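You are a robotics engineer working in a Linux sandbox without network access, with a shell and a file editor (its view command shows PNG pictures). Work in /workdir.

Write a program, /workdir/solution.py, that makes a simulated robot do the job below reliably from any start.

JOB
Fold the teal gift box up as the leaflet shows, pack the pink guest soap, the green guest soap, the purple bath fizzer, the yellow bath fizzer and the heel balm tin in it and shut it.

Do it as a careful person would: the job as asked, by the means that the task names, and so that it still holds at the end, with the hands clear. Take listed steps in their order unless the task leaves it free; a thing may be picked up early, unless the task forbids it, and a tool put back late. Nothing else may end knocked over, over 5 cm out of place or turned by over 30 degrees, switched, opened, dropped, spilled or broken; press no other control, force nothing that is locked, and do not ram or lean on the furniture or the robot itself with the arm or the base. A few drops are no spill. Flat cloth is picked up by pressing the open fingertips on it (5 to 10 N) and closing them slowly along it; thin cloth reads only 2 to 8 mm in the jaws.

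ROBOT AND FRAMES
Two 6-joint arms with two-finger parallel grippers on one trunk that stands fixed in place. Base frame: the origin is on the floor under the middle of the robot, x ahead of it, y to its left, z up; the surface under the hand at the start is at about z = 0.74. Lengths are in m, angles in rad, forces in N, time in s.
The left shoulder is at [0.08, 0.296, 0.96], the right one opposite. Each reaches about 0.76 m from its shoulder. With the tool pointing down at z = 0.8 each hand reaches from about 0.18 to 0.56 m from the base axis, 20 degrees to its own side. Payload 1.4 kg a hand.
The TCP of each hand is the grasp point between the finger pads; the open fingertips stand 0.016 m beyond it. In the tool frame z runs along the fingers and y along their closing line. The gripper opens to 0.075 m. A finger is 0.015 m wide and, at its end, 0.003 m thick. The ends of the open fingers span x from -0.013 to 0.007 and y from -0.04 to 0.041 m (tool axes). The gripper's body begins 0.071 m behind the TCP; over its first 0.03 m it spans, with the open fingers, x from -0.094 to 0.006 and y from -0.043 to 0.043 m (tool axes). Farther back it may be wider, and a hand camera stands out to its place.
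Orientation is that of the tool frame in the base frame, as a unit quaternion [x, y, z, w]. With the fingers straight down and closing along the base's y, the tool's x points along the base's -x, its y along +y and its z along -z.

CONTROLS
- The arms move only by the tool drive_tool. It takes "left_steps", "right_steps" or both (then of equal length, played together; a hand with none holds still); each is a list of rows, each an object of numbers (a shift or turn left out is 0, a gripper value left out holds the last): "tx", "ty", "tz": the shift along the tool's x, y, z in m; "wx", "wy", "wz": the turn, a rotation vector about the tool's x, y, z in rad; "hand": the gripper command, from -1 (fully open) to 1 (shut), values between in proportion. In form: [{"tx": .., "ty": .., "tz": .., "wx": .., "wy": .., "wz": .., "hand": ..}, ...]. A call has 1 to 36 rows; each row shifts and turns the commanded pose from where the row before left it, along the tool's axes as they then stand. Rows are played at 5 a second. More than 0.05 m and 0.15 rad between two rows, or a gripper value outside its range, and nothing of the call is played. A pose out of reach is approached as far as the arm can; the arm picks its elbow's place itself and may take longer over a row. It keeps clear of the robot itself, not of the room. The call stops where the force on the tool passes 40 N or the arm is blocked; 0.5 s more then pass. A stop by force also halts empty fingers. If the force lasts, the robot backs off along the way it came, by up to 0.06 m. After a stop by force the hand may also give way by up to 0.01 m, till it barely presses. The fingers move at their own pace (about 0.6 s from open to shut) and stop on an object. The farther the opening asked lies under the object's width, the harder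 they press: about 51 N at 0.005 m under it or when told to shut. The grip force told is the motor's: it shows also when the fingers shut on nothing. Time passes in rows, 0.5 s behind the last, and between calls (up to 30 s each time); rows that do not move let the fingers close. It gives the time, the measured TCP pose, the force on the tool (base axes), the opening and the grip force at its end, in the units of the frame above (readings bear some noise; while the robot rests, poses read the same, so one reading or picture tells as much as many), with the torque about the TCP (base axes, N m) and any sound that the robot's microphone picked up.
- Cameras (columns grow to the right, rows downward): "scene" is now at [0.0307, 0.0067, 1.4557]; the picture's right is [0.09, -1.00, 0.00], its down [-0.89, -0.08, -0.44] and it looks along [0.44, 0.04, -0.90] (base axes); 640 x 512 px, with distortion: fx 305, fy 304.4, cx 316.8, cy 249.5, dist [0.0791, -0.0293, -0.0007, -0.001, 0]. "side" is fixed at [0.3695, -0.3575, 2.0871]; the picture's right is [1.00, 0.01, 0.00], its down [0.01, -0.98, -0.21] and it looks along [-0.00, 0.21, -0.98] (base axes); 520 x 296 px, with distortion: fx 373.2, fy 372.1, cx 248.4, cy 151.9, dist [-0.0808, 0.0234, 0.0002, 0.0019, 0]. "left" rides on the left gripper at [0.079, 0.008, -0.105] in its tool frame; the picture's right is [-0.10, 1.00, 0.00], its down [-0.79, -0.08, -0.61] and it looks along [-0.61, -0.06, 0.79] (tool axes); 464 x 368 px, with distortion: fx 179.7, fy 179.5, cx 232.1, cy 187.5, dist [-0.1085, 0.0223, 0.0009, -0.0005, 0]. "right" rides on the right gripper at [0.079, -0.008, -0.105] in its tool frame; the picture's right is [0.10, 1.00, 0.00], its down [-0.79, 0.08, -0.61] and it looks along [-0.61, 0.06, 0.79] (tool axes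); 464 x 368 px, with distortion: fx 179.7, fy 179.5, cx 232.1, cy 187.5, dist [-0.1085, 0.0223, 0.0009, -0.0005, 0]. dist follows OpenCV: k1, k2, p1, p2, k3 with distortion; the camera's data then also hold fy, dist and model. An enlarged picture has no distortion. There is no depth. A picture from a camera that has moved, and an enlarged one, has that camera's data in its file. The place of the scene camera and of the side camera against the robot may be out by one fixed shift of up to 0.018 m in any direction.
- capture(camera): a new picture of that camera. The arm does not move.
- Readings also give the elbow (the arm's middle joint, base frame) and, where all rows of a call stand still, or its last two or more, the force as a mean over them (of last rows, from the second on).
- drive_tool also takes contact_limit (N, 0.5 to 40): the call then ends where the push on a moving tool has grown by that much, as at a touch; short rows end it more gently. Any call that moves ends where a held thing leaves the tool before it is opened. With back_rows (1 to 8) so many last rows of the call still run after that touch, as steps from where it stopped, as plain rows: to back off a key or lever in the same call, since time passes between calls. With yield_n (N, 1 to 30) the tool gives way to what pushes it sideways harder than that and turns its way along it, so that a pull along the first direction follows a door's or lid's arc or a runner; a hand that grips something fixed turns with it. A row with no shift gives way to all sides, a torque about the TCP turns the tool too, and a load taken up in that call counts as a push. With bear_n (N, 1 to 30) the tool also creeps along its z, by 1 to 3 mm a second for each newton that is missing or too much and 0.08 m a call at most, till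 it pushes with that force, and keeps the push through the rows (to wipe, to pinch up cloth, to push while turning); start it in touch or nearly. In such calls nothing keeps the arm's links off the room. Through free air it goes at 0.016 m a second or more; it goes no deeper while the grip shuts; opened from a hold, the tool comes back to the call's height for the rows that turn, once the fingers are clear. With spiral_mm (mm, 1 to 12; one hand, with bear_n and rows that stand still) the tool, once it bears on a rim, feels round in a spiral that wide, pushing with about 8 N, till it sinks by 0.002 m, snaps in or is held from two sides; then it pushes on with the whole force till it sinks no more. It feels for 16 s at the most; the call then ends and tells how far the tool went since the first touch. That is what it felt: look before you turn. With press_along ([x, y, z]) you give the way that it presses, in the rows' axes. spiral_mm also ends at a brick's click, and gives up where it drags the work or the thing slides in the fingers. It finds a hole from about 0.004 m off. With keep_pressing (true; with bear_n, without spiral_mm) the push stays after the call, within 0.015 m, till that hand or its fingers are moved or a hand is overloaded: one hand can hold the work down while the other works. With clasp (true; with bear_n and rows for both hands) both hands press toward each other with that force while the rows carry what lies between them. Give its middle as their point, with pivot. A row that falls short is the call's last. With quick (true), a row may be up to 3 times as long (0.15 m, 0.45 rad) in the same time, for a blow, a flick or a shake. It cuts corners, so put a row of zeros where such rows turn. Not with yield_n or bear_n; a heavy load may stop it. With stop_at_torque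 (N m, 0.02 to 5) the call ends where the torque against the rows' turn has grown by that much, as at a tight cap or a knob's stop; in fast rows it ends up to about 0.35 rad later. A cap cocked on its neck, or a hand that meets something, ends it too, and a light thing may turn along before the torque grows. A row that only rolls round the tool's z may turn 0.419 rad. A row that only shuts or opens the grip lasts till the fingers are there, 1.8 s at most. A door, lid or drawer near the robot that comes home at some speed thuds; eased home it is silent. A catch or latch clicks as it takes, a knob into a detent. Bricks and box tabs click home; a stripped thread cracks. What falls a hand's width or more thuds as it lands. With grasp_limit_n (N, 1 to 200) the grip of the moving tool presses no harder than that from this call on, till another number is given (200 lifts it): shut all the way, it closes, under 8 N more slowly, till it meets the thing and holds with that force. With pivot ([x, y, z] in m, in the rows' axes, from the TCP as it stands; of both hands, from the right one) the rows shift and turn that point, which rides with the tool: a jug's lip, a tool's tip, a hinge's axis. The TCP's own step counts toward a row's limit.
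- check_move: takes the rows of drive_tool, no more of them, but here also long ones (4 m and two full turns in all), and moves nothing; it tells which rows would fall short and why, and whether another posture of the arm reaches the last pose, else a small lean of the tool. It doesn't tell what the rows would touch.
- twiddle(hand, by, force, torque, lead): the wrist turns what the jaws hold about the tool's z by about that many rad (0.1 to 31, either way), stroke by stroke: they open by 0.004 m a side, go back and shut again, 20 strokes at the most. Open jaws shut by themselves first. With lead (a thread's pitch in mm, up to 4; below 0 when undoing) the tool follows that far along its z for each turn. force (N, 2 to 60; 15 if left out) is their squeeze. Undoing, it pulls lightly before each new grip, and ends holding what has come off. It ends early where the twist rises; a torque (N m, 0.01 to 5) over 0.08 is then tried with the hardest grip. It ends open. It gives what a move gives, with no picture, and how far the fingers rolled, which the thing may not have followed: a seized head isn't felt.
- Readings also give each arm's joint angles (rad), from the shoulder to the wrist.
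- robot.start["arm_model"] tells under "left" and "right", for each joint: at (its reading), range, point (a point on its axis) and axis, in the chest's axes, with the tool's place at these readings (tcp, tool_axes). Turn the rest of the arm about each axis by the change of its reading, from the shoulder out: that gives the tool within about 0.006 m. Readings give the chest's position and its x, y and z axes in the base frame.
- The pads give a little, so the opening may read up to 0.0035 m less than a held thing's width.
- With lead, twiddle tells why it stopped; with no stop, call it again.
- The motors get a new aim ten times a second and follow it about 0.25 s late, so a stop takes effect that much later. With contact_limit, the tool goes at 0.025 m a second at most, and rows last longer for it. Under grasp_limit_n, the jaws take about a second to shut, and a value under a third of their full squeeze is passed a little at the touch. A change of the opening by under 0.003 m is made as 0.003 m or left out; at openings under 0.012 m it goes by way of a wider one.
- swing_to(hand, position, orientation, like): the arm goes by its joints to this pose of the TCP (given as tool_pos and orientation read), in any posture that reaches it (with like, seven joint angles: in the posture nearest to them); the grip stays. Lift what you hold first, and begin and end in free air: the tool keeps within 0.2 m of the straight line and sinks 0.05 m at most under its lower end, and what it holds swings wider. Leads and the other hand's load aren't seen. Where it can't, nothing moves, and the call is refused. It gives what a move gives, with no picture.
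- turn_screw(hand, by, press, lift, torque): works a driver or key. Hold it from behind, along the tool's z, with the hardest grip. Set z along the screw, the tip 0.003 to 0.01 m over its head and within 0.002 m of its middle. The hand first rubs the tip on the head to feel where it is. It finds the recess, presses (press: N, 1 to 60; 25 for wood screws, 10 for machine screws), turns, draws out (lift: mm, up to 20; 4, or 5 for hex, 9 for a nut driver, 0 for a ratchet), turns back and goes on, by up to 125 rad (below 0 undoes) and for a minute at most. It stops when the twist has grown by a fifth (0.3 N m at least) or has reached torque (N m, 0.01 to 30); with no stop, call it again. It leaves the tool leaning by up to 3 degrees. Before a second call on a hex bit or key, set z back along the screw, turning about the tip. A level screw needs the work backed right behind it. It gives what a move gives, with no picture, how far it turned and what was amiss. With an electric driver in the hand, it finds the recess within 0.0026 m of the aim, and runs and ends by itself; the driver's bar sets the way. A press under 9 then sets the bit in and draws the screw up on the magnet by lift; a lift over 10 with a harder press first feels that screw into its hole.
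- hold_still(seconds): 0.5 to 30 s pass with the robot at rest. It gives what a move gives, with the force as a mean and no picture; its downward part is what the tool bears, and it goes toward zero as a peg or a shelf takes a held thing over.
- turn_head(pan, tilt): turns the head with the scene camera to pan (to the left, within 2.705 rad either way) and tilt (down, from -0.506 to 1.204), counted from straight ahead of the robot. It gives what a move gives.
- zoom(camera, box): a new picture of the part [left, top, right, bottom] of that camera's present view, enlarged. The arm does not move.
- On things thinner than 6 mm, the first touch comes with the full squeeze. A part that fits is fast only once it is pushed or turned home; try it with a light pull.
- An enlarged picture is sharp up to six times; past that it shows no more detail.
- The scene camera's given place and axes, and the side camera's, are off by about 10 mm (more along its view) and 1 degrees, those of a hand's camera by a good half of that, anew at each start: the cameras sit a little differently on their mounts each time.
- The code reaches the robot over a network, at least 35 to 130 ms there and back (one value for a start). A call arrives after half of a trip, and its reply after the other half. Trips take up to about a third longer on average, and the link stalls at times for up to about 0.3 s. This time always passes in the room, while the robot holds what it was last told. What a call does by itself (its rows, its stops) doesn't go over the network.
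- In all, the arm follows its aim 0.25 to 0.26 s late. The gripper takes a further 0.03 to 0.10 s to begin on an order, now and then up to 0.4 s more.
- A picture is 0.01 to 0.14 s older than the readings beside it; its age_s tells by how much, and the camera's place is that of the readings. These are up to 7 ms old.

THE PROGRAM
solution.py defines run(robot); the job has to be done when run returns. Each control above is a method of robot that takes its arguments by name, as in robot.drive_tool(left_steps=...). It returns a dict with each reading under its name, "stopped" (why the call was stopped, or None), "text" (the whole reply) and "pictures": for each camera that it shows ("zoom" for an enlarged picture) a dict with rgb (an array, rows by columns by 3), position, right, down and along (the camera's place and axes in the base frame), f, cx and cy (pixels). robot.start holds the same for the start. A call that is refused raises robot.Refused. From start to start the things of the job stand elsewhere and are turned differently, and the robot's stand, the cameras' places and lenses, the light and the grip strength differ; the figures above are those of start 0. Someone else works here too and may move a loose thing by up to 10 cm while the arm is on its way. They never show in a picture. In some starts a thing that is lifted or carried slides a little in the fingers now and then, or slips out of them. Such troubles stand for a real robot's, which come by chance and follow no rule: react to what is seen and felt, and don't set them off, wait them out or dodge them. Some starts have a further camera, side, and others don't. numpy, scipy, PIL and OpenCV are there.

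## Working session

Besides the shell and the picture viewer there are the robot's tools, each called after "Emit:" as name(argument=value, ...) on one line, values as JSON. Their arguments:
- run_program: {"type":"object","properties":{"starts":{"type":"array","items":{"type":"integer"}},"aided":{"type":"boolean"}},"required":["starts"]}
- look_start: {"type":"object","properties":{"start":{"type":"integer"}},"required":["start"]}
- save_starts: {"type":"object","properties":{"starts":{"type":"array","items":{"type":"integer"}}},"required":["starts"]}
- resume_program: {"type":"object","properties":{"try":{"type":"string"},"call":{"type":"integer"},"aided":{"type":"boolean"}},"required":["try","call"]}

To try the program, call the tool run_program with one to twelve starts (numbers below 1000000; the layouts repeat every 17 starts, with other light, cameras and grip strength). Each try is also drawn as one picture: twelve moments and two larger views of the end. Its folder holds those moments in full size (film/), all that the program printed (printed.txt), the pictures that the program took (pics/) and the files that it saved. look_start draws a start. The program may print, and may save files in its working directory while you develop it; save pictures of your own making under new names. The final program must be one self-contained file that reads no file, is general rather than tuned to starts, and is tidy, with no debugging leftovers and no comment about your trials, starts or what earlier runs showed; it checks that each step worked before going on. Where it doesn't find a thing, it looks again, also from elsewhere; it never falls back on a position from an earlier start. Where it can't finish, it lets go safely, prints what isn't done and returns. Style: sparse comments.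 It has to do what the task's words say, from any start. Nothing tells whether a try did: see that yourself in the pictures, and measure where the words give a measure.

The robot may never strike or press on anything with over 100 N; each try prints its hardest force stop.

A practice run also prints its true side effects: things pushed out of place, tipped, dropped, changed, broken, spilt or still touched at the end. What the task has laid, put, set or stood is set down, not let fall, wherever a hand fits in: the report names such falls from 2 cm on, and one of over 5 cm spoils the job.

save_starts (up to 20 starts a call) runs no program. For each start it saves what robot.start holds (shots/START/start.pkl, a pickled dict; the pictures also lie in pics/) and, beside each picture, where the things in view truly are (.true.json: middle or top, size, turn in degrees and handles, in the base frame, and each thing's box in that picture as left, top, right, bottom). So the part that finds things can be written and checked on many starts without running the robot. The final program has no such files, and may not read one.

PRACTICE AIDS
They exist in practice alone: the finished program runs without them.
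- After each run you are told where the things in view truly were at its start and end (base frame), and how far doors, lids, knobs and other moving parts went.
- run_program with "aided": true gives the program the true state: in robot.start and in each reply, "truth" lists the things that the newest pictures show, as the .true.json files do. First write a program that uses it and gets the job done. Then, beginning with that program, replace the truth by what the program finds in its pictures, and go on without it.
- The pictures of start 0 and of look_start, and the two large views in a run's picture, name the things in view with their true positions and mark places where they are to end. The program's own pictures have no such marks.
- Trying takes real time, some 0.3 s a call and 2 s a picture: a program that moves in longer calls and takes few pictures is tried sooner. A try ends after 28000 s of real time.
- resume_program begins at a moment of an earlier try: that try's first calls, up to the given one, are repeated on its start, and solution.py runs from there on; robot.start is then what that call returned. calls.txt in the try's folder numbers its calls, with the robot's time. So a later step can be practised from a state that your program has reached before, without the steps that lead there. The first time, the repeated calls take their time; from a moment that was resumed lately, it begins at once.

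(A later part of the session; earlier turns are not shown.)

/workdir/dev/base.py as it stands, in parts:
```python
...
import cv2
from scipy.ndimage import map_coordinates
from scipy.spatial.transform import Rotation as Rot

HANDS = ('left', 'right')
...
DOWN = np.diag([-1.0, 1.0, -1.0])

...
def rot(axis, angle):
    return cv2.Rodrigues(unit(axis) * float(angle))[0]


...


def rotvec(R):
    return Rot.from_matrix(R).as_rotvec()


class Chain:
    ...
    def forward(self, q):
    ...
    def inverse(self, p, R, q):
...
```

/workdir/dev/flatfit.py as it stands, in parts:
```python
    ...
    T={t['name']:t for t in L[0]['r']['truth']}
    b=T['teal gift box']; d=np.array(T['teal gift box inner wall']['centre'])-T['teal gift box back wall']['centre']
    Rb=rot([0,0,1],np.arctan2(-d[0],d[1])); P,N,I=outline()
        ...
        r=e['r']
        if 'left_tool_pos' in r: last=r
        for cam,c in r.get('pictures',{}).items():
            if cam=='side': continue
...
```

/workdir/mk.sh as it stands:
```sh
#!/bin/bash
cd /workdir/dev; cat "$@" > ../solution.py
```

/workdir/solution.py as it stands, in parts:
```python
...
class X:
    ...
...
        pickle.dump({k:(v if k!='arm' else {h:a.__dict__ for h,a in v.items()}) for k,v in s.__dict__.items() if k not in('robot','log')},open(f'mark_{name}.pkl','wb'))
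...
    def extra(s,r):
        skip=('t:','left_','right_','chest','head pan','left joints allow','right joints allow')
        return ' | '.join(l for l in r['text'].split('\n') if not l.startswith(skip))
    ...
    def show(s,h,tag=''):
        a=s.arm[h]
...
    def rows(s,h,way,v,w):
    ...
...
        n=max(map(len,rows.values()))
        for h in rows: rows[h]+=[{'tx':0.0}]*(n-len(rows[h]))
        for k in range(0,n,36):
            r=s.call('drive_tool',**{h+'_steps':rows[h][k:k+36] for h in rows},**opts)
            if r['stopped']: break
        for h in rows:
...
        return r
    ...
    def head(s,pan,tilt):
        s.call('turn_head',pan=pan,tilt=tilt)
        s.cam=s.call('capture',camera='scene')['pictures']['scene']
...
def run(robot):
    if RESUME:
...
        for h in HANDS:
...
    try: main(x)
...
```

View /workdir/pics/m.png

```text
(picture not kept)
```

```bash
cd /workdir
cat > dev/arm.py <<'E'


class Arm(Chain):
    """One arm, with a model of how far its hand truly is from where it is read.

    The error is linear in joint offsets, a shift and lean of the arm's foot, sag under its own
    weight, link lengths, and the seat of the hand camera."""

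    MASSES = np.array([1.47, 0.98, 0.47, 0.40, 0.65])
    OWN = 17

    def __init__(self, name, start):
        super().__init__(start['arm_model'][name], np.array(start['chest position']))
        self.name = name
        self.shoulder = self.points[0].copy()
        self.info = np.eye(self.OWN + 6)
        self.sum = np.zeros(self.OWN + 6)
        self.sum[11:15] = 1.0
        self.error = self.sum.copy()
        self.update(start)
        self.aim = self.read

    def update(self, reply):
        h = self.name
        self.read = (np.array(reply[h + '_tool_pos']), Rot.from_quat(reply[h + '_orientation']).as_matrix())
        self.q = np.array(reply[h + '_joint angles'])[self.keep]
        self.force = np.array(reply.get(h + '_mean force', reply[h + '_contact_force']))
        self.width = reply[h + '_grip_width']

    def basis(self, q):
        p, R, P, A = self.forward(q)
        centres = np.array([(P[1] + P[2]) / 2, (P[2] + P[3]) / 2, P[4], P[5], p + R @ [-0.04, 0, -0.08]])
        weights = np.outer(self.MASSES, [0, 0, -9.81])
        load = [np.cross(centres[j - 1:] - P[j], weights[j - 1:]).sum(0) @ A[j] for j in range(1, 5)]
        J = np.vstack([np.cross(A, p - P).T, A.T])
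        E = np.eye(3)
        return np.c_[0.03 * J,
                     0.015 * np.vstack([E, 0 * E]),
                     0.02 * np.vstack([np.cross(E, p - P[0]).T, E])[:, :2],
                     J[:, 1:5] * load * [0.0008, 0.001, 0.003, 0.003],
                     0.004 * np.vstack([np.c_[P[2] - P[1], P[3] - P[2]], np.zeros((3, 2))])]

    def offset(self, q):
        d = self.basis(q) @ self.error[:self.OWN]
        return d[:3], turn(d[3:])

    @property
    def pose(self):
        """Where the TCP truly is."""
        d, D = self.offset(self.q)
        return self.read[0] + d, D @ self.read[1]

    @property
    def tip(self):
        p, R = self.pose
        return p + R @ TIP

    def aim_for(self, p, R, q):
        """The command that truly brings the TCP to this pose, its joint angles and the shortfall."""
        for _ in range(2):
            d, D = self.offset(q)
            aim = p - d, D.T @ R
            q, miss = self.inverse(*aim, q)
        return aim, q, miss

    def camera_basis(self, view):
        p, R = self.read
        B = self.basis(self.q)
        B[:3] += np.cross(B[3:].T, view.given[0] - p).T
        return np.c_[B, np.block([[0.005 * R, 0 * R], [0 * R, 0.011 * R]])]

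    def place_camera(self, view):
        view.shift(self.camera_basis(view) @ self.error)

    def learn(self, A, y, cov):
        W = np.linalg.inv(cov)
        self.info += A.T @ W @ A
        self.sum += A.T @ W @ y
        self.error = np.linalg.solve(self.info, self.sum)

    def learn_seat(self, view, pixels):
        """Takes in where the hand camera sees the tips of its own open fingers."""
        p, R = self.read
        corners = p + np.array([[0.0062, s * (self.width / 2 + 0.0013), 0.0157] for s in (-1, 1)]) @ R.T
        seat = self.camera_basis(view)
        seat[:, :self.OWN] = 0

        def seen(e):
            view.shift(seat @ e)
            return view.project(corners)[0].ravel()

        e = np.zeros(len(self.error))
        for _ in range(3):
            A = np.array([(seen(e + 0.01 * d) - seen(e)) / 0.01 for d in np.eye(len(e))]).T
            y = pixels.ravel() - seen(e) + A @ e
            e = np.linalg.solve(A.T @ A + 0.2 * np.eye(len(e)), A.T @ y)
        self.learn(A, y, np.eye(4) * (view.f / 900) ** 2)
E
python3 - <<'E'
s=open('dev/base.py').read()
s=s.replace("from scipy.spatial","from scipy.ndimage import map_coordinates\nfrom scipy.spatial")
s=s.replace("DOWN = np","TABLE = 0.74\nTIP = np.array([0.001, 0.0, 0.016])\nDOWN = np")
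s=s.replace("def rotvec(R):","def turn(vector):\n    return cv2.Rodrigues(np.array(vector, float))[0]\n\n\ndef rotvec(R):")
open('dev/base.py','w').write(s)
E
cat > dev/view.py <<'E'


class View:
    """A picture and the camera that took it."""

    def __init__(self, picture):
        self.rgb = np.asarray(picture['rgb']).astype(np.float32)
        self.f, self.cx, self.cy = picture['f'], picture['cx'], picture['cy']
        self.fy = picture.get('fy', self.f)
        self.dist = np.array(picture.get('dist', np.zeros(5)), float)
        u, _, vt = np.linalg.svd(np.c_[picture['right'], picture['down'], picture['along']])
        self.given = np.array(picture['position'], float), u @ vt
        self.shift(np.zeros(6))

    def shift(self, d):
        self.moved = np.array(d)
        self.p, self.R = self.given[0] + d[:3], turn(d[3:]) @ self.given[1]

    def project(self, P):
        d = (np.atleast_2d(P) - self.p) @ self.R
        z = np.maximum(d[:, 2], 1e-3)
        x, y = d[:, 0] / z, d[:, 1] / z
        r2 = x * x + y * y
        k1, k2, p1, p2, _ = self.dist
        k = 1 + k1 * r2 + k2 * r2 * r2
        u = self.cx + self.f * (x * k + 2 * p1 * x * y + p2 * (r2 + 2 * x * x))
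        v = self.cy + self.fy * (y * k + p1 * (r2 + 2 * y * y) + 2 * p2 * x * y)
        h, w = self.rgb.shape[:2]
        return np.c_[u, v], (d[:, 2] > 0.02) & (r2 < 4) & (u > 2) & (v > 2) & (u < w - 3) & (v < h - 3)

    def on_plane(self, pixels, z):
        K = np.array([[self.f, 0, self.cx], [0, self.fy, self.cy], [0, 0, 1]])
        n = cv2.undistortPoints(np.array(pixels, float).reshape(-1, 1, 2), K, self.dist).reshape(-1, 2)
        rays = np.c_[n, np.ones(len(n))] @ self.R.T
        return self.p + rays * ((z - self.p[2]) / rays[:, 2])[:, None]


def sample(image, uv):
    return map_coordinates(image, [uv[..., 1], uv[..., 0]], order=1, cval=0)


def fingertips(view):
    """Pixels of the two open fingertips in an enlarged hand picture, or None."""
    light = cv2.GaussianBlur(view.rgb.max(2), (0, 0), 1.0)
    h, w = light.shape
    dark = np.percentile(light, 8)
    rough = light < dark + 0.35 * (np.median(light[:h // 4]) - dark)
    rough = cv2.morphologyEx(rough.astype(np.uint8), cv2.MORPH_OPEN, np.ones((5, 5), np.uint8))
    tips = []
    for left in (0, w // 2):
        n, labels, stats, _ = cv2.connectedComponentsWithStats(rough[:, left:left + w // 2])
        if n < 2:
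            return None
        rows, cols = np.nonzero(labels == 1 + stats[1:, cv2.CC_STAT_AREA].argmax())
        top = rows.min()
        if not 12 < top < h - 20:
            return None
        u = cols[rows < top + 3].mean() + left
        v = np.arange(top - 10, top + 8, 0.25)
        line = sample(light, np.c_[np.full(len(v), u), v])
        tips.append([u, v[np.argmax(line < (line[:12].mean() + line[-12:].mean()) / 2)]])
    return np.array(tips)
E
cat > dev/tmpfit.py <<'E'
from scipy.optimize import least_squares
HALF=np.array([(0,190.1),(31,190.1),(33,193.1),(66,193.1),(68,190.1),(86,190.1),(89,139.4),(93.8,138.9),(130.8,138.9),(141,119),(141,80),(142.9,80),(142.9,-80),(141,-80),(141,-119),(130.8,-138.8),(93.8,-138.8),(88,-139.8),(104,-147.5),(117,-163),(130.2,-188),(130.2,-265),(88,-281),(88,-288),(82.4,-288),(70.7,-331),(0,-331)])/1000
def outline(step=0.004):
    P,N=[],[]
    for a,b in zip(HALF[:-1],HALF[1:]):
        L=np.linalg.norm(b-a)
        if L<0.01: continue
        for t in np.linspace(0.003/L,1-0.003/L,int((L-0.004)/step)+1):
            for s in(1,-1):
                p=a+(b-a)*t; d=(b-a)/L
                P.append([s*p[0],p[1],0]); N.append([-s*d[1],d[0],0])
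    return np.array(P),np.array(N)
def flatfit(v,P,N,ranges=(25,18,12,8,5,3,3)):
    im=v.rgb; T=im[...,2]-im[...,0]; Tn=T/(im[...,2]+im[...,0]+10); x=v.moved.copy(); x0=x.copy()
    for rg in ranges:
        v.shift(x); uv,ok=v.project(P); tg=np.cross(N,[0,0,1])
        t=v.project(P+1e-4*tg)[0]-uv; n=np.c_[t[:,1],-t[:,0]]; n/=np.linalg.norm(n,axis=1)[:,None]+1e-12
        n*=np.sign(((v.project(P+1e-3*N)[0]-uv)*n).sum(1))[:,None]
        s=np.arange(-rg-3,rg+3.01,0.5); U=uv[:,None]+s[None,:,None]*n[:,None]
        pr=sample(T,U); pn=sample(Tn,U)
        g=(pr[:,4:-8]-pr[:,8:-4]); good=(pn[:,:-12]>0.12)&(pn[:,12:]<-0.08)
        gg=g*good; k=np.clip(gg.argmax(1),1,g.shape[1]-2); i=np.arange(len(k)); ok&=gg[i,k]>15
        a,b,d=g[i,k-1],g[i,k],g[i,k+1]
        obs=uv+(s[k+6]+0.5*np.clip(0.5*(a-d)/np.minimum(a-2*b+d,-1e-6),-1,1))[:,None]*n
        def f(x):
            v.shift(x); return np.r_[((v.project(P[ok])[0]-obs[ok])*n[ok]).sum(1),(x-x0)[:3]/0.01*rg/6,(x-x0)[3:]/0.1*rg/6]
        r=least_squares(f,x,loss='cauchy',f_scale=max(0.4,rg/6),x_scale=0.01); x=r.x
    v.shift(x)
    return x,np.linalg.inv(r.jac.T@r.jac)*0.7**2,ok.sum(),np.median(abs(r.fun))
E
cat > dev/exp_lib.py <<'E'
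import json, pickle, os, glob, time
np.set_printoptions(suppress=True,linewidth=200,precision=2)
D2=np.radians
def tool(lean_az,tilt,x_az):
    """deg; fingers lean by tilt toward azimuth lean_az; tool x (camera side) toward x_az before leaning"""
    a=D2(lean_az)
    return rot([-np.sin(a),np.cos(a),0],-D2(tilt))@rot([0,0,1],D2(x_az-180))@DOWN
class X:
    def __init__(s, robot):
        s.robot=robot; s.r=robot.start; s.log=[]; s.n=0; s.truth={}
        s.arm={h:Arm(h,robot.start) for h in HANDS}
        s.goal={h:(a.tip,a.pose[1]) for h,a in s.arm.items()}
        s.scene_fix=np.zeros(6); s.side=robot.start['pictures'].get('side')
        s.note(s.r,'start',{})
    def note(s,r,name,kw):
        for t in r.get('truth') or []: s.truth[t['name'].replace('teal gift box','').strip()]=t
        b=s.truth['']; s.bp=np.array([*b['centre'][:2],TABLE]); s.bR=rot([0,0,1],D2(b['yaw']-180))
        s.log.append(dict(name=name,kw=kw,r=r,n=s.n,pose={h:a.pose for h,a in s.arm.items()}))
    def call(s,name,**kw):
        r=getattr(s.robot,name)(**kw); s.n+=1
        if 'left_tool_pos' in r:
            s.r=r
            for a in s.arm.values(): a.update(r)
        s.note(r,name,kw)
        return r
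    def mark(s,name):
        r=s.call('hold_still',seconds=0.5)
        pickle.dump({k:v for k,v in s.__dict__.items() if k not in('robot','log')},open(f'mark_{name}.pkl','wb'))
        print('MARK',name,'call',s.n,'t',r['t'])
    def extra(s,r):
        skip=('t:','left_','right_','chest','head pan','left joints allow','right joints allow')
        return ' | '.join(l for l in r['text'].split('\n') if not l.startswith(skip))
    def W(s,P): return s.bp+s.bR@np.array(P)/1000
    def B(s,p): return s.bR.T@(p-s.bp)*1000
    def show(s,h,tag=''):
        a=s.arm[h]
        print(f"#{s.n} {tag} {h[0]} B={np.round(s.B(a.tip),1)} err={np.round(s.bR.T@(a.tip-s.goal[h][0])*1000,1)} F={np.round(s.bR.T@a.force,1)} w={a.width}",s.extra(s.r)[:170])
    def rows(s,h,way,v,w):
        a=s.arm[h]; p,R=s.goal[h]; out=[]; q=a.q
        for P,Q,*g in way:
            rv=rotvec(R.T@Q)
            n=max(1,int(np.ceil(max(np.linalg.norm(P-p)/v,np.linalg.norm(rv)/w)-1e-6)))
            for k in range(1,n+1):
                Rk=R@turn(rv*k/n); pk=p+(P-p)*k/n
                aim,q,miss=a.aim_for(pk-Rk@TIP,Rk,q)
                if miss>1e-3: print('  !! miss',h,round(miss,4),np.round(s.B(pk)),q)
                row=dict(zip(('tx','ty','tz','wx','wy','wz'),map(float,np.r_[a.aim[1].T@(aim[0]-a.aim[0]),rotvec(a.aim[1].T@aim[1])])))
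                if g: row['hand']=float(1-2*g[0]/75)
                a.aim=aim; out.append(row)
            p,R=P,Q
        s.goal[h]=(p,R)
        return out
    def go(s,v=30,w=0.12,tag='',opts={},world=False,**ways):
        if not world: ways={h:[(s.W(P),s.bR@Q,*g) for P,Q,*g in way] for h,way in ways.items()}
        else: ways={h:[(np.array(P,float),Q,*g) for P,Q,*g in way] for h,way in ways.items()}
        rows={h:s.rows(h,way,v/1000,w) for h,way in ways.items()}
        n=max(map(len,rows.values()))
        for h in rows: rows[h]+=[{'tx':0.0}]*(n-len(rows[h]))
        for k in range(0,n,36):
            r=s.call('drive_tool',**{h+'_steps':rows[h][k:k+36] for h in rows},**opts)
            if r['stopped']: break
        for h in rows:
            if tag is not None or s.extra(r): s.show(h,tag)
            if r['stopped'] or h+' hand out of reach' in r['text']:
                a=s.arm[h]; a.aim=a.read; s.goal[h]=(a.tip,a.pose[1])
        return r
    def zoom(s,P,size=0.3,cam='scene'):
        v=View(s.cam if cam=='scene' else s.side)
        if cam=='scene': v.shift(s.scene_fix)
        u,w=v.project(P)[0][0]; half=size/2*v.f/((P-v.p)@v.R[:,2])
        H,W=v.rgb.shape[:2]; hv=half*H/W
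        u=np.clip(u,half,W-half); w=np.clip(w,hv,H-hv)
        r=s.call('zoom',camera=cam,box=[int(u-half),int(w-hv),int(u+half),int(w+hv)])
        v=View(r['pictures']['zoom'])
        if cam=='scene': v.shift(s.scene_fix)
        s.log[-1]['fix']=v.moved
        return v
    def hand(s,h):
        v=View(s.call('capture',camera=h)['pictures'][h]); s.arm[h].place_camera(v); s.log[-1]['fix']=v.moved; return v
    def head(s,pan,tilt):
        s.call('turn_head',pan=pan,tilt=tilt)
        s.cam=s.call('capture',camera='scene')['pictures']['scene']
    def angles(s,only=None):
        r=s.log[-1]['r']
        T={t['name'].replace('teal gift box','').strip():t for t in r.get('truth') or []}
        b=T.get('')
        print('      truth',(b['centre'],b['yaw'],b['tilt']) if b else None,{k:t['now'] for k,t in T.items() if 'now' in t and abs(t['now'])>0.5})
    def look(s,P=(0,0,20),size=0.4):
        v=s.zoom(s.W(P),size); s.angles(); return v
    def calibrate(x):
        x.go(world=True,left=[([0.3,0.35,0.95],DOWN)],right=[([0.3,-0.58,0.93],tool(0,0,135))],tag=None)
        x.head(-0.3,1.05)
        P,N=outline(); P=P@x.bR.T+x.bp+[0,0,0.003]; N=N@x.bR.T
        x.scene_fix=flatfit(x.zoom(x.W([0,-60,0]),0.7),P,N,(40,25,12,6,3,3))[0]
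        poses=dict(right=[([0,-100,120],tool(0,0,200),75),([-60,-200,70],tool(0,25,250),0),([80,-200,70],tool(0,0,110),0),([90,-20,70],tool(90,20,200),0),([-80,0,60],tool(0,30,270),0),([0,90,70],tool(90,30,270),0),([40,0,70],tool(180,10,150),0)],
                   left=[([0,100,100],tool(-45,10,135),75),([-80,90,70],tool(0,25,90),0),([60,90,70],tool(-90,30,180),0),([0,0,70],tool(-60,35,200),0),([-30,20,70],tool(-50,30,60),0),([0,170,70],tool(0,0,200),0)])
        for h in ('right','left'):
            a=x.arm[h]
            for k,ps in enumerate(poses[h]):
                x.go(**{h:[ps,ps]},tag=None)
                if k==0:
                    v=View(x.call('zoom',camera=h,box=[140,115,324,235])['pictures']['zoom'])
                    t=fingertips(v); a.learn_seat(v,t); print(t.ravel(),a.error[-6:])
                v=x.hand(h); pre=v.moved.copy()
                y,cov,n,res=flatfit(v,P,N)
                a.learn(a.camera_basis(v),y,cov+np.diag([0.0007**2]*3+[0.003**2]*3))
                print(h,n,round(res,2),(y-pre)[:3]*1000,np.degrees(y-pre)[3:])
            if h=='right': x.go(right=[([-30,-250,150],tool(0,0,180))],tag=None)
        x.mark('cal')
def run(robot):
    if RESUME:
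        x=X.__new__(X); x.__dict__.update(pickle.load(open('/workdir/runs/'+RESUME,'rb'))); x.robot=robot; x.log=[]
        for h in HANDS:
            a=Arm.__new__(Arm); a.__dict__.update(x.arm[h]); x.arm[h]=a
    else: x=X(robot)
    try: main(x)
    finally: pickle.dump(x.log,open('log.pkl','wb'))
E
python3 - <<'E'
s=open('dev/exp_lib.py').read()
s=s.replace("pickle.dump({k:v for k,v in s.__dict__.items() if k not in('robot','log')},","pickle.dump({k:(v if k!='arm' else {h:a.__dict__ for h,a in v.items()}) for k,v in s.__dict__.items() if k not in('robot','log')},")
open('dev/exp_lib.py','w').write(s)
E
cat > dev/e.py <<'E'
RESUME=None
def main(x):
    x.calibrate()
    RL=tool(-55,25,135)
    x.go(left=[([10,30,40],RL,0)])
    for z in (10,6,3,0,-3,-6,-9): x.go(left=[([10,30,z],RL,0)]*3,v=8,tag=f'z{z}')
    RR=tool(0,20,270)
    x.go(right=[([-150,-20,60],RR,0),([-152,-20,20],RR,0)])
    for z in (8,4,2,0,-2): x.go(right=[([-152,-20,z],RR,0)]*3,v=8,tag=f'z{z}')
    x.look([-60,0,20]); x.hand('right')
    x.mark('a')
E
cat > ex.sh <<'E'
#!/bin/bash
/workdir/mk.sh base.py arm.py view.py tmpfit.py exp_lib.py e.py
E
chmod +x ex.sh; ./ex.sh
```

```text
(no output)
```

Emit:
run_program(starts=[0], aided=true)

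```text
start 0: the program ran to its end; ended at 76 s after 51 calls; force stops 0; side effects: gift box is still touched; picture: runs/006_start0/film.png
truly, at the start (base frame, m): teal gift box middle [0.372, -0.137, 0.741], turned 171.0 degrees; pink guest soap middle [0.31, 0.22, 0.753], turned -87.0 degrees; teal gift box inside top [0.372, -0.139, 0.743], turned 171.0 degrees; green guest soap middle [0.392, 0.138, 0.753], turned -87.0 degrees; purple bath fizzer middle [0.31, 0.138, 0.753], turned -90.0 degrees; yellow bath fizzer middle [0.392, 0.22, 0.753], turned -90.0 degrees; heel balm tin middle [0.472, 0.18, 0.753], turned -90.0 degrees; teal gift box front wall middle [0.389, -0.031, 0.741], turned to -0.0 degrees (shut 90.0, open 0.0); teal gift box right side middle [0.256, -0.118, 0.741], turned to 0.0 degrees (shut 90.0, open 0.0); teal gift box right front ear middle [0.273, -0.012, 0.741], turned to -0.0 degrees (shut 90.0, open 0.0); teal gift box wall top middle [0.393, -0.003, 0.741], turned to -0.0 degrees (shut 90.0, open 0.0); teal gift box inner wall middle [0.398, 0.026, 0.741], turned to -0.0 degrees (shut 90.0, open 0.0); teal gift box back wall middle [0.355, -0.243, 0.741], turned to -0.0 degrees (shut 90.0, open 0.0); teal gift box right back ear middle [0.239, -0.224, 0.741], turned to 0.0 degrees (shut 90.0, open 0.0); teal gift box left side middle [0.488, -0.156, 0.741], turned to 0.0 degrees (shut 90.0, open 0.0); teal gift box left front ear middle [0.504, -0.049, 0.741], turned to -0.0 degrees (shut 90.0, open 0.0)
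truly, at the end (base frame, m): teal gift box middle [0.372, -0.138, 0.741], turned 171.0 degrees; pink guest soap middle [0.31, 0.22, 0.753], turned -87.0 degrees; teal gift box inside top [0.372, -0.14, 0.743], turned 171.0 degrees; green guest soap middle [0.392, 0.138, 0.753], turned -87.0 degrees; purple bath fizzer middle [0.31, 0.138, 0.753], turned -90.0 degrees; yellow bath fizzer middle [0.392, 0.22, 0.753], turned -90.0 degrees; heel balm tin middle [0.472, 0.18, 0.753], turned -90.0 degrees; teal gift box front wall middle [0.39, -0.032, 0.742], turned to 0.0 degrees (shut 90.0, open 0.0); teal gift box right side middle [0.257, -0.119, 0.742], turned to 0.0 degrees (shut 90.0, open 0.0); teal gift box wall top middle [0.394, -0.003, 0.742], turned to -0.0 degrees (shut 90.0, open 0.0); teal gift box left side middle [0.488, -0.157, 0.742], turned to 0.0 degrees (shut 90.0, open 0.0); teal gift box right back ear middle [0.24, -0.225, 0.742], turned to 0.0 degrees (shut 90.0, open 0.0); teal gift box left front ear middle [0.505, -0.05, 0.742], turned to 0.0 degrees (shut 90.0, open 0.0); teal gift box inner wall middle [0.399, 0.025, 0.742], turned to -0.0 degrees (shut 90.0, open 0.0); teal gift box back wall middle [0.355, -0.244, 0.741], turned to 0.0 degrees (shut 90.0, open 0.0); teal gift box right front ear middle [0.274, -0.013, 0.742], turned to 0.0 degrees (shut 90.0, open 0.0)
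truly, parts that move: teal gift box front wall turns from 90 (shut) to 0 (open) degrees: -0 at the start, -0 to -0 on the way, 0 at the end; teal gift box right side turns from 90 (shut) to 0 (open) degrees: 0 at the start, 0 to 0 on the way, 0 at the end; teal gift box right front ear turns from 90 (shut) to 0 (open) degrees: -0 at the start, -0 to -0 on the way, 0 at the end; teal gift box wall top turns from 90 (shut) to 0 (open) degrees: -0 at the start, -0 to -0 on the way, -0 at the end; teal gift box inner wall turns from 90 (shut) to 0 (open) degrees: -0 at the start, -0 to -0 on the way, -0 at the end; teal gift box back wall turns from 90 (shut) to 0 (open) degrees: -0 at the start, -0 to -0 on the way, 0 at the end; teal gift box right back ear turns from 90 (shut) to 0 (open) degrees: 0 at the start, 0 to 0 on the way, 0 at the end; teal gift box left side turns from 90 (shut) to 0 (open) degrees: 0 at the start, 0 to 0 on the way, 0 at the end
6 0.09 [ 0.51  0.22 -0.59] [-0.18 -0.13  0.24]
right 221 0.18 [-0.88  1.4   0.3 ] [ 0.06 -0.44  0.42]
[ 94.69 176.25 341.61 154.75] [-0.55  0.65  0.87 -0.3  -0.01  0.01]
left 285 0.11 [1.4  3.18 4.3 ] [-1.45 -1.73 -1.53]
left 253 0.13 [-0.95 -0.92 -0.55] [ 0.45  0.56 -0.18]
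left 220 0.08 [0.48 0.71 0.29] [ 0.15  0.13 -0.19]
left 175 0.08 [-1.36  1.02 -0.33] [0.58 0.2  0.11]
left 189 0.08 [-1.66 -2.4  -0.71] [-0.07 -0.24  0.08]
left 131 0.09 [ 3.17 -1.19  2.91] [-0.04  0.81 -0.11]
MARK cal call 34 t 56.0
#35  l B=[ 8.9 31.8 42.8] err=[-1.1  1.8  2.8] F=[-5.3  4.9  1.5] w=0.0 
#36 z10 l B=[11.  30.5 14.3] err=[1.  0.5 4.3] F=[-0.7  0.4  1. ] w=0.0 
#37 z6 l B=[11.1 29.8 11.1] err=[ 1.1 -0.2  5.1] F=[ 0.3 -0.1  0.7] w=0.0 
#38 z3 l B=[10.7 29.8  8.3] err=[ 0.7 -0.2  5.3] F=[-0.5  0.6  1.1] w=0.0 
#39 z0 l B=[10.8 29.9  8.2] err=[ 0.8 -0.1  8.2] F=[-0.8  1.3  2. ] w=0.0 
#40 z-3 l B=[10.9 30.   7.9] err=[ 0.9 -0.  10.9] F=[-1.4  1.5  3.2] w=0.0 
#41 z-6 l B=[11.1 29.4  7.8] err=[ 1.1 -0.6 13.8] F=[-1.9  1.9  3.5] w=0.0 
#42 z-9 l B=[11.6 29.9  7.5] err=[ 1.7 -1.  16.5] F=[-2.9  2.7  5.2] w=0.0 
#43  r B=[-150.   -27.3   60.1] err=[ 2.  -7.3 40.1] F=[-1.  -3.1  0. ] w=0.0 right hand out of reach, approached as far as the arm can: row 14 (row 14: the arm would meet the robot's body; short by 0.004 m and 0.017 rad)
#44 z8 r B=[-150.9  -26.6   60.1] err=[ 1.1 -6.6 52.1] F=[-0.1 -1.   0.3] w=0.0 right hand out of reach, approached as far as the arm can: row 1 (row 1: the arm would meet the robot's body; short by 0.008 m and 0.0 rad)
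#45 z4 r B=[-150.9  -26.6   60.1] err=[ 1.1 -6.6 56.1] F=[-0.2 -1.5  0.1] w=0.0 right hand out of reach, approached as far as the arm can: row 1 (row 1: the arm would meet the robot's body; short by 0.007 m and 0.0 rad)
#46 z2 r B=[-150.9  -26.6   60.1] err=[ 1.1 -6.6 58.1] F=[ 0.6 -1.5 -0.2] w=0.0 right hand out of reach, approached as far as the arm can: row 1 (row 1: the arm would meet the robot's body; short by 0.007 m and 0.0 rad)
#47 z0 r B=[-150.9  -26.5   60.1] err=[ 1.1 -6.5 60.1] F=[ 0.8 -0.5  0.4] w=0.0 right hand out of reach, approached as far as the arm can: row 1 (row 1: the arm would meet the robot's body; short by 0.007 m and 0.0 rad)
#48 z-2 r B=[-150.9  -26.5   60.1] err=[ 1.1 -6.5 62.1] F=[0.9 0.  0.2] w=0.0 right hand out of reach, approached as far as the arm can: row 1 (row 1: the arm would meet the robot's body; short by 0.008 m and 0.0 rad)
      truth ([0.372, -0.138, 0.741], 171.0, 0) {}
MARK a call 51 t 76.0
```

```bash
cd /workdir
cat > dry.py <<'E'
import runpy,pickle,numpy as np,sys,os
os.chdir('/tmp')
G=runpy.run_path('/workdir/solution.py'); G=G['run'].__globals__
X=G['X']
def call(s,name,**kw):
    s.n+=1
    for a in s.arm.values():
        a.read=a.aim; a.q=a.inverse(*a.aim,a.q)[0]
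    r=dict(text='',stopped=None,t=0); s.log.append(dict(r=r)); return r
X.call=call
for m in('zoom','hand','look','mark','show','angles','head'): setattr(X,m,lambda *a,**k:None)
class R: start=pickle.load(open('/workdir/shots/0/start.pkl','rb'))
G['run'](R)
E
cat > dev/e.py <<'E'
RESUME='006_start0/mark_cal.pkl'
def main(x):
    RL=tool(-55,25,135)
    x.go(left=[([0,40,40],RL,0),([0,40,10],RL,0)])
    x.go(left=[([0,40,-20],RL,0)]*3,v=8)
    RR=tool(180,3,265)
    Y=-50
    x.go(right=[([150,Y,60],RR,0),([152,Y,20],RR,0)])
    for z in (8,4,0,-3): x.go(right=[([152,Y,z],RR,0)]*3,v=8,tag=f'z{z}')
    for X_,z in ((146,-2),(142,-1),(138,0),(134,2),(132,6),(130,11),(127,16),(122,22),(112,32),(100,40),(93,42)):
        x.go(right=[([X_,Y,z],RR,0)]*3,v=4,tag=f'{X_},{z}')
        if z>5: x.look([90,0,20],0.3)
    x.go(right=[([150,Y,50],RR,0)]*3,v=10); x.look([90,0,20],0.3)
    x.call('hold_still',seconds=10); x.look([90,0,20],0.3)
    x.mark('a')
E
./ex.sh; python3 dry.py
```

```text
(no output)
```

Emit:
resume_program(try="006_start0", call=34, aided=true)

```text
start 0: the program ran to its end; ended at 99 s after 30 calls; force stops 0; side effects: gift box is still touched; picture: runs/007_start0/film.png
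truly, at the start (base frame, m): teal gift box middle [0.372, -0.137, 0.741], turned 171.0 degrees; pink guest soap middle [0.31, 0.22, 0.753], turned -87.0 degrees; teal gift box inside top [0.372, -0.139, 0.743], turned 171.0 degrees; green guest soap middle [0.392, 0.138, 0.753], turned -87.0 degrees; purple bath fizzer middle [0.31, 0.138, 0.753], turned -90.0 degrees; yellow bath fizzer middle [0.392, 0.22, 0.753], turned -90.0 degrees; heel balm tin middle [0.472, 0.18, 0.753], turned -90.0 degrees; teal gift box front wall middle [0.389, -0.031, 0.741], turned to -0.0 degrees (shut 90.0, open 0.0); teal gift box right side middle [0.256, -0.118, 0.741], turned to 0.0 degrees (shut 90.0, open 0.0); teal gift box right front ear middle [0.273, -0.012, 0.741], turned to -0.0 degrees (shut 90.0, open 0.0); teal gift box wall top middle [0.393, -0.003, 0.741], turned to -0.0 degrees (shut 90.0, open 0.0); teal gift box inner wall middle [0.398, 0.026, 0.741], turned to -0.0 degrees (shut 90.0, open 0.0); teal gift box back wall middle [0.355, -0.243, 0.741], turned to -0.0 degrees (shut 90.0, open 0.0); teal gift box right back ear middle [0.239, -0.224, 0.741], turned to 0.0 degrees (shut 90.0, open 0.0); teal gift box left side middle [0.488, -0.156, 0.741], turned to 0.0 degrees (shut 90.0, open 0.0); teal gift box left front ear middle [0.504, -0.049, 0.741], turned to -0.0 degrees (shut 90.0, open 0.0)
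truly, at the end (base frame, m): teal gift box middle [0.375, -0.142, 0.741], turned 170.0 degrees; pink guest soap middle [0.31, 0.22, 0.753], turned -87.0 degrees; teal gift box inside top [0.375, -0.144, 0.743], turned 170.0 degrees; green guest soap middle [0.392, 0.138, 0.753], turned -87.0 degrees; purple bath fizzer middle [0.31, 0.138, 0.753], turned -90.0 degrees; yellow bath fizzer middle [0.392, 0.22, 0.753], turned -90.0 degrees; heel balm tin middle [0.472, 0.18, 0.753], turned -90.0 degrees; teal gift box front wall middle [0.393, -0.036, 0.742], turned to 0.0 degrees (shut 90.0, open 0.0); teal gift box left side middle [0.491, -0.162, 0.742], turned to 0.8 degrees (shut 90.0, open 0.0); teal gift box left back ear middle [0.473, -0.267, 0.742], turned to 0.0 degrees (shut 90.0, open 0.0); teal gift box wall top middle [0.398, -0.008, 0.742], turned to -0.0 degrees (shut 90.0, open 0.0); teal gift box inner wall middle [0.403, 0.02, 0.742], turned to -0.0 degrees (shut 90.0, open 0.0); teal gift box right side middle [0.26, -0.122, 0.742], turned to 0.0 degrees (shut 90.0, open 0.0); teal gift box right front ear middle [0.278, -0.016, 0.742], turned to 0.0 degrees (shut 90.0, open 0.0); teal gift box left front ear middle [0.509, -0.056, 0.742], turned to 0.0 degrees (shut 90.0, open 0.0); teal gift box back wall middle [0.357, -0.248, 0.741], turned to 0.0 degrees (shut 90.0, open 0.0)
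truly, parts that move: teal gift box front wall turns from 90 (shut) to 0 (open) degrees: -0 at the start, -0 to -0 on the way, 0 at the end; teal gift box right side turns from 90 (shut) to 0 (open) degrees: 0 at the start, 0 to 0 on the way, 0 at the end; teal gift box right front ear turns from 90 (shut) to 0 (open) degrees: -0 at the start, -0 to -0 on the way, 0 at the end; teal gift box wall top turns from 90 (shut) to 0 (open) degrees: -0 at the start, -0 to -0 on the way, -0 at the end; teal gift box inner wall turns from 90 (shut) to 0 (open) degrees: -0 at the start, -0 to -0 on the way, -0 at the end; teal gift box back wall turns from 90 (shut) to 0 (open) degrees: -0 at the start, -0 to -0 on the way, 0 at the end; teal gift box right back ear turns from 90 (shut) to 0 (open) degrees: 0 at the start, 0 to 0 on the way, 0 at the end; teal gift box left side turns from 90 (shut) to 0 (open) degrees: 0 at the start, 0 to 3.7 on the way, 0.8 at the end
#35  l B=[-0.  41.5 11.9] err=[-0.   1.5  1.9] F=[-0.9  0.7  0.9] w=0.0 
#36  l B=[ 1.  41.4  7. ] err=[ 5.5 -3.  27. ] F=[-4.2  3.9  9.5] w=0.0 
#37  r B=[152.3 -50.   24.8] err=[0.3 0.  4.8] F=[ 3.4  2.1 -0.3] w=0.0 
#38 z8 r B=[152.5 -50.4  13. ] err=[ 0.5 -0.4  5. ] F=[-0.2 -0.1  0.8] w=0.0 
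#39 z4 r B=[151.3 -51.1   6.8] err=[-0.7 -1.1  2.8] F=[-0.4 -0.2  0.6] w=0.0 
#40 z0 r B=[151.9 -51.    3.5] err=[-0.1 -1.   3.5] F=[-0.9 -0.7  0.9] w=0.0 
#41 z-3 r B=[152.8 -50.4   2.3] err=[ 0.8 -0.4  5.3] F=[-0.9 -0.7  2.2] w=0.0 
#42 146,-2 r B=[151.9 -49.3   2.2] err=[5.9 0.7 4.2] F=[3.4 1.4 1.6] w=0.0 
#43 142,-1 r B=[151.3 -49.4   2. ] err=[9.3 0.6 3. ] F=[4.7 1.2 0.8] w=0.0 
#44 138,0 r B=[150.  -49.1   2.3] err=[12.   0.9  2.3] F=[3.9 1.  0.6] w=0.0 
#45 134,2 r B=[144.7 -49.5   2.4] err=[10.7  0.5  0.4] F=[ 4.8  1.  -0.4] w=0.0 
#46 132,6 r B=[144.5 -49.6   3.2] err=[12.5  0.4 -2.8] F=[ 3.8  0.4 -0.9] w=0.0 
      truth ([0.375, -0.142, 0.741], 170.0, 0) {}
#48 130,11 r B=[144.1 -49.7   6.8] err=[14.1  0.3 -4.2] F=[ 4.4  0.5 -2.1] w=0.0 
      truth ([0.375, -0.142, 0.741], 170.0, 0) {'left side': 3.7}
#50 127,16 r B=[128.2 -52.8  11.8] err=[ 1.2 -2.8 -4.2] F=[ 1.7  0.8 -0.8] w=0.0 
      truth ([0.375, -0.142, 0.741], 170.0, 0) {'left side': 0.8}
#52 122,22 r B=[122.6 -53.   18.6] err=[ 0.6 -3.  -3.4] F=[ 2.9  0.9 -0.7] w=0.0 
      truth ([0.375, -0.142, 0.741], 170.0, 0) {'left side': 0.8}
#54 112,32 r B=[113.2 -52.5  28.3] err=[ 1.2 -2.5 -3.7] F=[ 2.4  0.6 -0.7] w=0.0 
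      truth ([0.375, -0.142, 0.741], 170.0, 0) {'left side': 0.8}
#56 100,40 r B=[ 99.5 -53.2  36.7] err=[-0.5 -3.2 -3.3] F=[ 2.7  1.5 -0.6] w=0.0 
      truth ([0.375, -0.142, 0.741], 170.0, 0) {'left side': 0.8}
#58 93,42 r B=[ 97.  -52.8  39. ] err=[ 4.  -2.8 -3. ] F=[ 4.2  1.1 -0.8] w=0.0 
      truth ([0.375, -0.142, 0.741], 170.0, 0) {'left side': 0.8}
#60  r B=[151.5 -49.8  51.9] err=[1.5 0.2 1.9] F=[-3.5 -1.4 -0.1] w=0.0 
      truth ([0.375, -0.142, 0.741], 170.0, 0) {'left side': 0.8}
      truth ([0.375, -0.142, 0.741], 170.0, 0) {'left side': 0.8}
MARK a call 64 t 99.2
```

```bash
cd /workdir; cat > dev/kp.py <<'E'
import runpy,pickle,sys
import numpy as np
G=runpy.run_path('/workdir/solution.py'); globals().update(G)
m=pickle.load(open('runs/006_start0/mark_cal.pkl','rb')); D={h:[] for h in HANDS}
for run in ('006_start0','007_start0'):
    L=pickle.load(open(f'runs/{run}/log.pkl','rb'))
    for h in HANDS:
        a=Arm.__new__(Arm); a.__dict__.update(m['arm'][h]); p,R=a.aim
        for e in L:
            if e['n']<=34 or e['name']!='drive_tool': continue
            if h+' hand out of' in e['r']['text']: break
            for r in e['kw'].get(h+'_steps',[]):
                p=p+R@[r.get(k,0) for k in('tx','ty','tz')]; R=R@turn([r.get(k,0) for k in('wx','wy','wz')])
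            if h+'_steps' not in e['kw']: continue
            a.update(e['r']); q=a.inverse(*a.read,a.q)[0]; qc=a.inverse(p,R,a.q)[0]
            t,_,P,A=a.forward(q); J=np.vstack([np.cross(A,t-P).T,A.T])
            tau=-J.T@np.r_[a.force,e['r'][h+'_torque']]
            D[h].append((qc-q,tau)); print(h[0],e['n'],(qc-q)*1000,tau)
d=np.array(D['left']+D['right']); print([ (d[:,0,j]@d[:,1,j])/(d[:,0,j]@d[:,0,j]) for j in range(6)])
E
python3 dev/kp.py
```

```text
l 35 [ 0.77 10.56 -7.17 -5.85 -2.5  -3.39] [ 0.01 -0.38 -1.88 -1.58  0.05  0.  ]
l 36 [ 2.21  9.21 -0.14 -5.91  0.24 -1.93] [-0.08  0.32 -0.   -0.14  0.06 -0.03]
l 37 [  1.34   8.74   4.28 -10.     0.22  -0.95] [ 0.1   0.39  0.27  0.07 -0.02 -0.03]
l 38 [ 0.8  10.33  2.03 -9.29  0.   -1.45] [ 0.06  0.4   0.05 -0.12  0.03 -0.02]
l 39 [  1.16  16.09   3.49 -16.5    0.15  -1.12] [ 0.23  0.7   0.04 -0.26 -0.02 -0.  ]
l 40 [  1.44  21.74   4.28 -22.77  -0.07  -2.64] [ 0.13  1.2   0.2  -0.3  -0.02 -0.  ]
l 41 [  1.18  27.54   5.04 -26.96   1.1   -1.44] [ 0.03  1.21  0.05 -0.46  0.06 -0.  ]
l 42 [  1.58  30.71  10.53 -35.01   1.2   -2.04] [ 0.04  1.76  0.05 -0.68  0.06 -0.05]
l 35 [ 1.05  5.68 -1.54 -6.64 -4.52 -4.51] [-0.04  0.1  -0.27 -0.34  0.03 -0.04]
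l 36 [  2.51  53.22  11.4  -41.71  -2.17  -4.9 ] [ 0.15  3.44  0.53 -0.85  0.07 -0.07]
r 37 [ -0.51  17.8  -13.33   5.85  -2.39  -4.83] [-0.33  0.52  1.16  0.91  0.11  0.12]
r 38 [  0.33  19.17 -15.3    6.48  -2.35  -1.2 ] [-0.    0.32  0.1  -0.08 -0.01 -0.01]
r 39 [-0.12  9.64 -7.44 -1.74 -4.28 -1.59] [ 0.06  0.2  -0.01 -0.12 -0.04 -0.06]
r 40 [  0.91  13.1  -10.79   1.83  -2.75  -0.59] [ 0.11  0.16 -0.19 -0.28 -0.09 -0.02]
r 41 [ 0.12 14.53 -5.48 -2.24 -3.86 -1.36] [ 0.15  0.82  0.17 -0.26 -0.09 -0.03]
r 42 [ 3.35  9.59  1.7  11.74 -1.83  3.35] [-0.03  1.42  1.57  0.84 -0.1   0.15]
r 43 [ 5.9   8.41  0.8  25.37 -3.93  7.12] [ 0.25  1.29  1.77  1.1  -0.15  0.21]
r 44 [ 6.15  3.23  8.03 29.26 -8.31 10.28] [ 0.2   1.08  1.51  0.96 -0.09  0.18]
r 45 [ 5.31  2.97 -0.35 35.95 -9.53  9.46] [ 0.36  0.75  1.54  1.12 -0.18  0.24]
r 46 [  6.41  -8.79   8.31  39.76 -11.53  10.62] [ 0.49  0.35  1.07  0.89 -0.18  0.16]
r 48 [  8.72 -12.47  10.03  45.4  -10.14  12.89] [ 0.56 -0.05  1.02  1.05 -0.11  0.15]
r 50 [  2.    -9.15  -2.83   9.9  -11.07   7.71] [-0.07  0.06  0.52  0.49 -0.03  0.12]
r 52 [  1.78  -5.54  -6.47   9.77 -11.44   4.68] [ 0.12  0.3   0.93  0.75 -0.11  0.14]
r 54 [  1.13  -8.84  -1.88   8.26 -12.16   4.03] [ 0.14  0.13  0.68  0.57 -0.08  0.1 ]
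r 56 [  0.37  -6.12  -6.49   5.37 -12.51   3.22] [-0.16  0.29  0.96  0.76  0.    0.14]
r 58 [  4.78  -4.91  -5.3   19.83 -13.41   2.12] [ 0.38  0.26  1.2   0.89 -0.07  0.06]
r 60 [ -2.76  11.42 -13.45  15.14  -9.96  -2.54] [ 0.01 -0.57 -1.12 -0.86 -0.02 -0.15]
[np.float64(53.79669834986216), np.float64(47.24943758352439), np.float64(23.411090582821853), np.float64(25.534381166289137), np.float64(7.753163559975084), np.float64(17.16220184383274)]
```

```bash
cd /workdir
python3 - <<'E'
s=open('dev/arm.py').read()
s=s.replace('''    def aim_for(self, p, R, q):
        """The command that truly brings the TCP to this pose, its joint angles and the shortfall."""''','''    def aim_for(self, p, R, q, push=None):
        """The command that truly brings the TCP to this pose and makes the tip push with this force,
        the joint angles there and the shortfall."""''')
s=s.replace('''        return aim, q, miss
''','''        if push is not None and np.any(push):
            at, Q, P, A = self.forward(q)
            to, S = self.forward(q + np.cross(A, at + Q @ TIP - P) @ push / self.STIFFNESS)[:2]
            aim = aim[0] + to - at, S @ Q.T @ aim[1]
        return aim, q, miss
''')
s=s.replace("    OWN = 17","    STIFFNESS = np.array([80.0, 80.0, 80.0, 20.0, 12.0, 12.0])\n    OWN = 17")
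open('dev/arm.py','w').write(s)
s=open('dev/exp_lib.py').read()
s=s.replace('''        for P,Q,*g in way:
            rv=rotvec(R.T@Q)
            n=max(1,int(np.ceil(max(np.linalg.norm(P-p)/v,np.linalg.norm(rv)/w)-1e-6)))''','''        f=a.__dict__.get('push',np.zeros(3))
        for P,Q,*g in way:
            rv=rotvec(R.T@Q); F=s.bR@g[1] if len(g)>1 else np.zeros(3)
            n=max(1,int(np.ceil(max(np.linalg.norm(P-p)/v,np.linalg.norm(rv)/w,np.linalg.norm(F-f)/3)-1e-6)))''')
s=s.replace("a.aim_for(pk-Rk@TIP,Rk,q)","a.aim_for(pk-Rk@TIP,Rk,q,f+(F-f)*k/n)")
s=s.replace("            p,R=P,Q\n","            p,R,f=P,Q,F; a.push=F\n")
s=s.replace("a.aim=a.read; s.goal","a.aim=a.read; a.push=np.zeros(3); s.goal")
s=s.replace("pose={h:a.pose for h,a in s.arm.items()}","pose={h:a.pose for h,a in s.arm.items()},aim={h:a.aim for h,a in s.arm.items()}")
s=s.replace('''w={a.width}",s.extra(s.r)[:170])''','''w={a.width}",s.ang(),s.extra(s.r)[:170])''')
s=s.replace('''    def angles(s,only=None):''','''    def angles(s): print('      ',s.ang())
    def ang(s):''')
s=s.replace('''        print('      truth',(b['centre'],b['yaw'],b['tilt']) if b else None,{k:t['now'] for k,t in T.items() if 'now' in t and abs(t['now'])>0.5})''','''        return (f"[{b['centre'][0]*1000:.0f} {b['centre'][1]*1000:.0f} {b['yaw']%360-180:.0f} t{b['tilt']}] " if b else '')+' '.join(f"{SH[k]}={t['now']:.0f}" for k,t in sorted(T.items()) if 'now' in t and abs(t['now'])>0.5)''')
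s=s.replace("D2=np.radians","D2=np.radians\nSH={'front wall':'front','right side':'sideN','left side':'sideF','right front ear':'earFN','left front ear':'earFF','right back ear':'earBN','left back ear':'earBF','wall top':'top','inner wall':'inner','back wall':'back','lid':'lid','lid flap':'flap','right lid wing':'wingN','left lid wing':'wingF'}")
open('dev/exp_lib.py','w').write(s)
E
cat > dev/e.py <<'E'
RESUME='006_start0/mark_cal.pkl'
def main(x):
    RL=tool(-55,25,135)
    x.go(left=[([20,20,40],RL,0),([20,20,6],RL,0)])
    x.look([90,0,20],0.3)
    x.go(left=[([20,20,5],RL,0,[0,0,-15])]*3,v=8)
    RR=tool(180,3,265)
    Y=-30
    x.go(right=[([150,Y,60],RR,0),([152,Y,20],RR,0)])
    x.go(right=[([152,Y,0],RR,0,[0,0,-1.5])]*3,v=8)
    x.go(right=[([145,Y,0],RR,0,[-8,0,-1.5])]*3,v=8)
    for a in (10,20,30,45,60,75,90):
        c,s=np.cos(D2(a)),np.sin(D2(a)); f=np.interp(a,[20,45,60,90],[8,5,2,0]); r=np.interp(a,[45,75],[52,42])
        x.go(right=[([93+r*c,Y,1+r*s],RR,0,[-f*c-2*s,0,-f*s+2*c])]*2,v=5,tag=f'{a}')
        if a in(30,90): x.look([90,0,20],0.3)
    x.go(right=[([150,Y,50],RR,0)]*3,v=10); x.look([90,0,20],0.3)
    x.call('hold_still',seconds=10); x.angles()
    x.mark('a')
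E
./ex.sh; python3 dry.py
```

```text
(no output)
```

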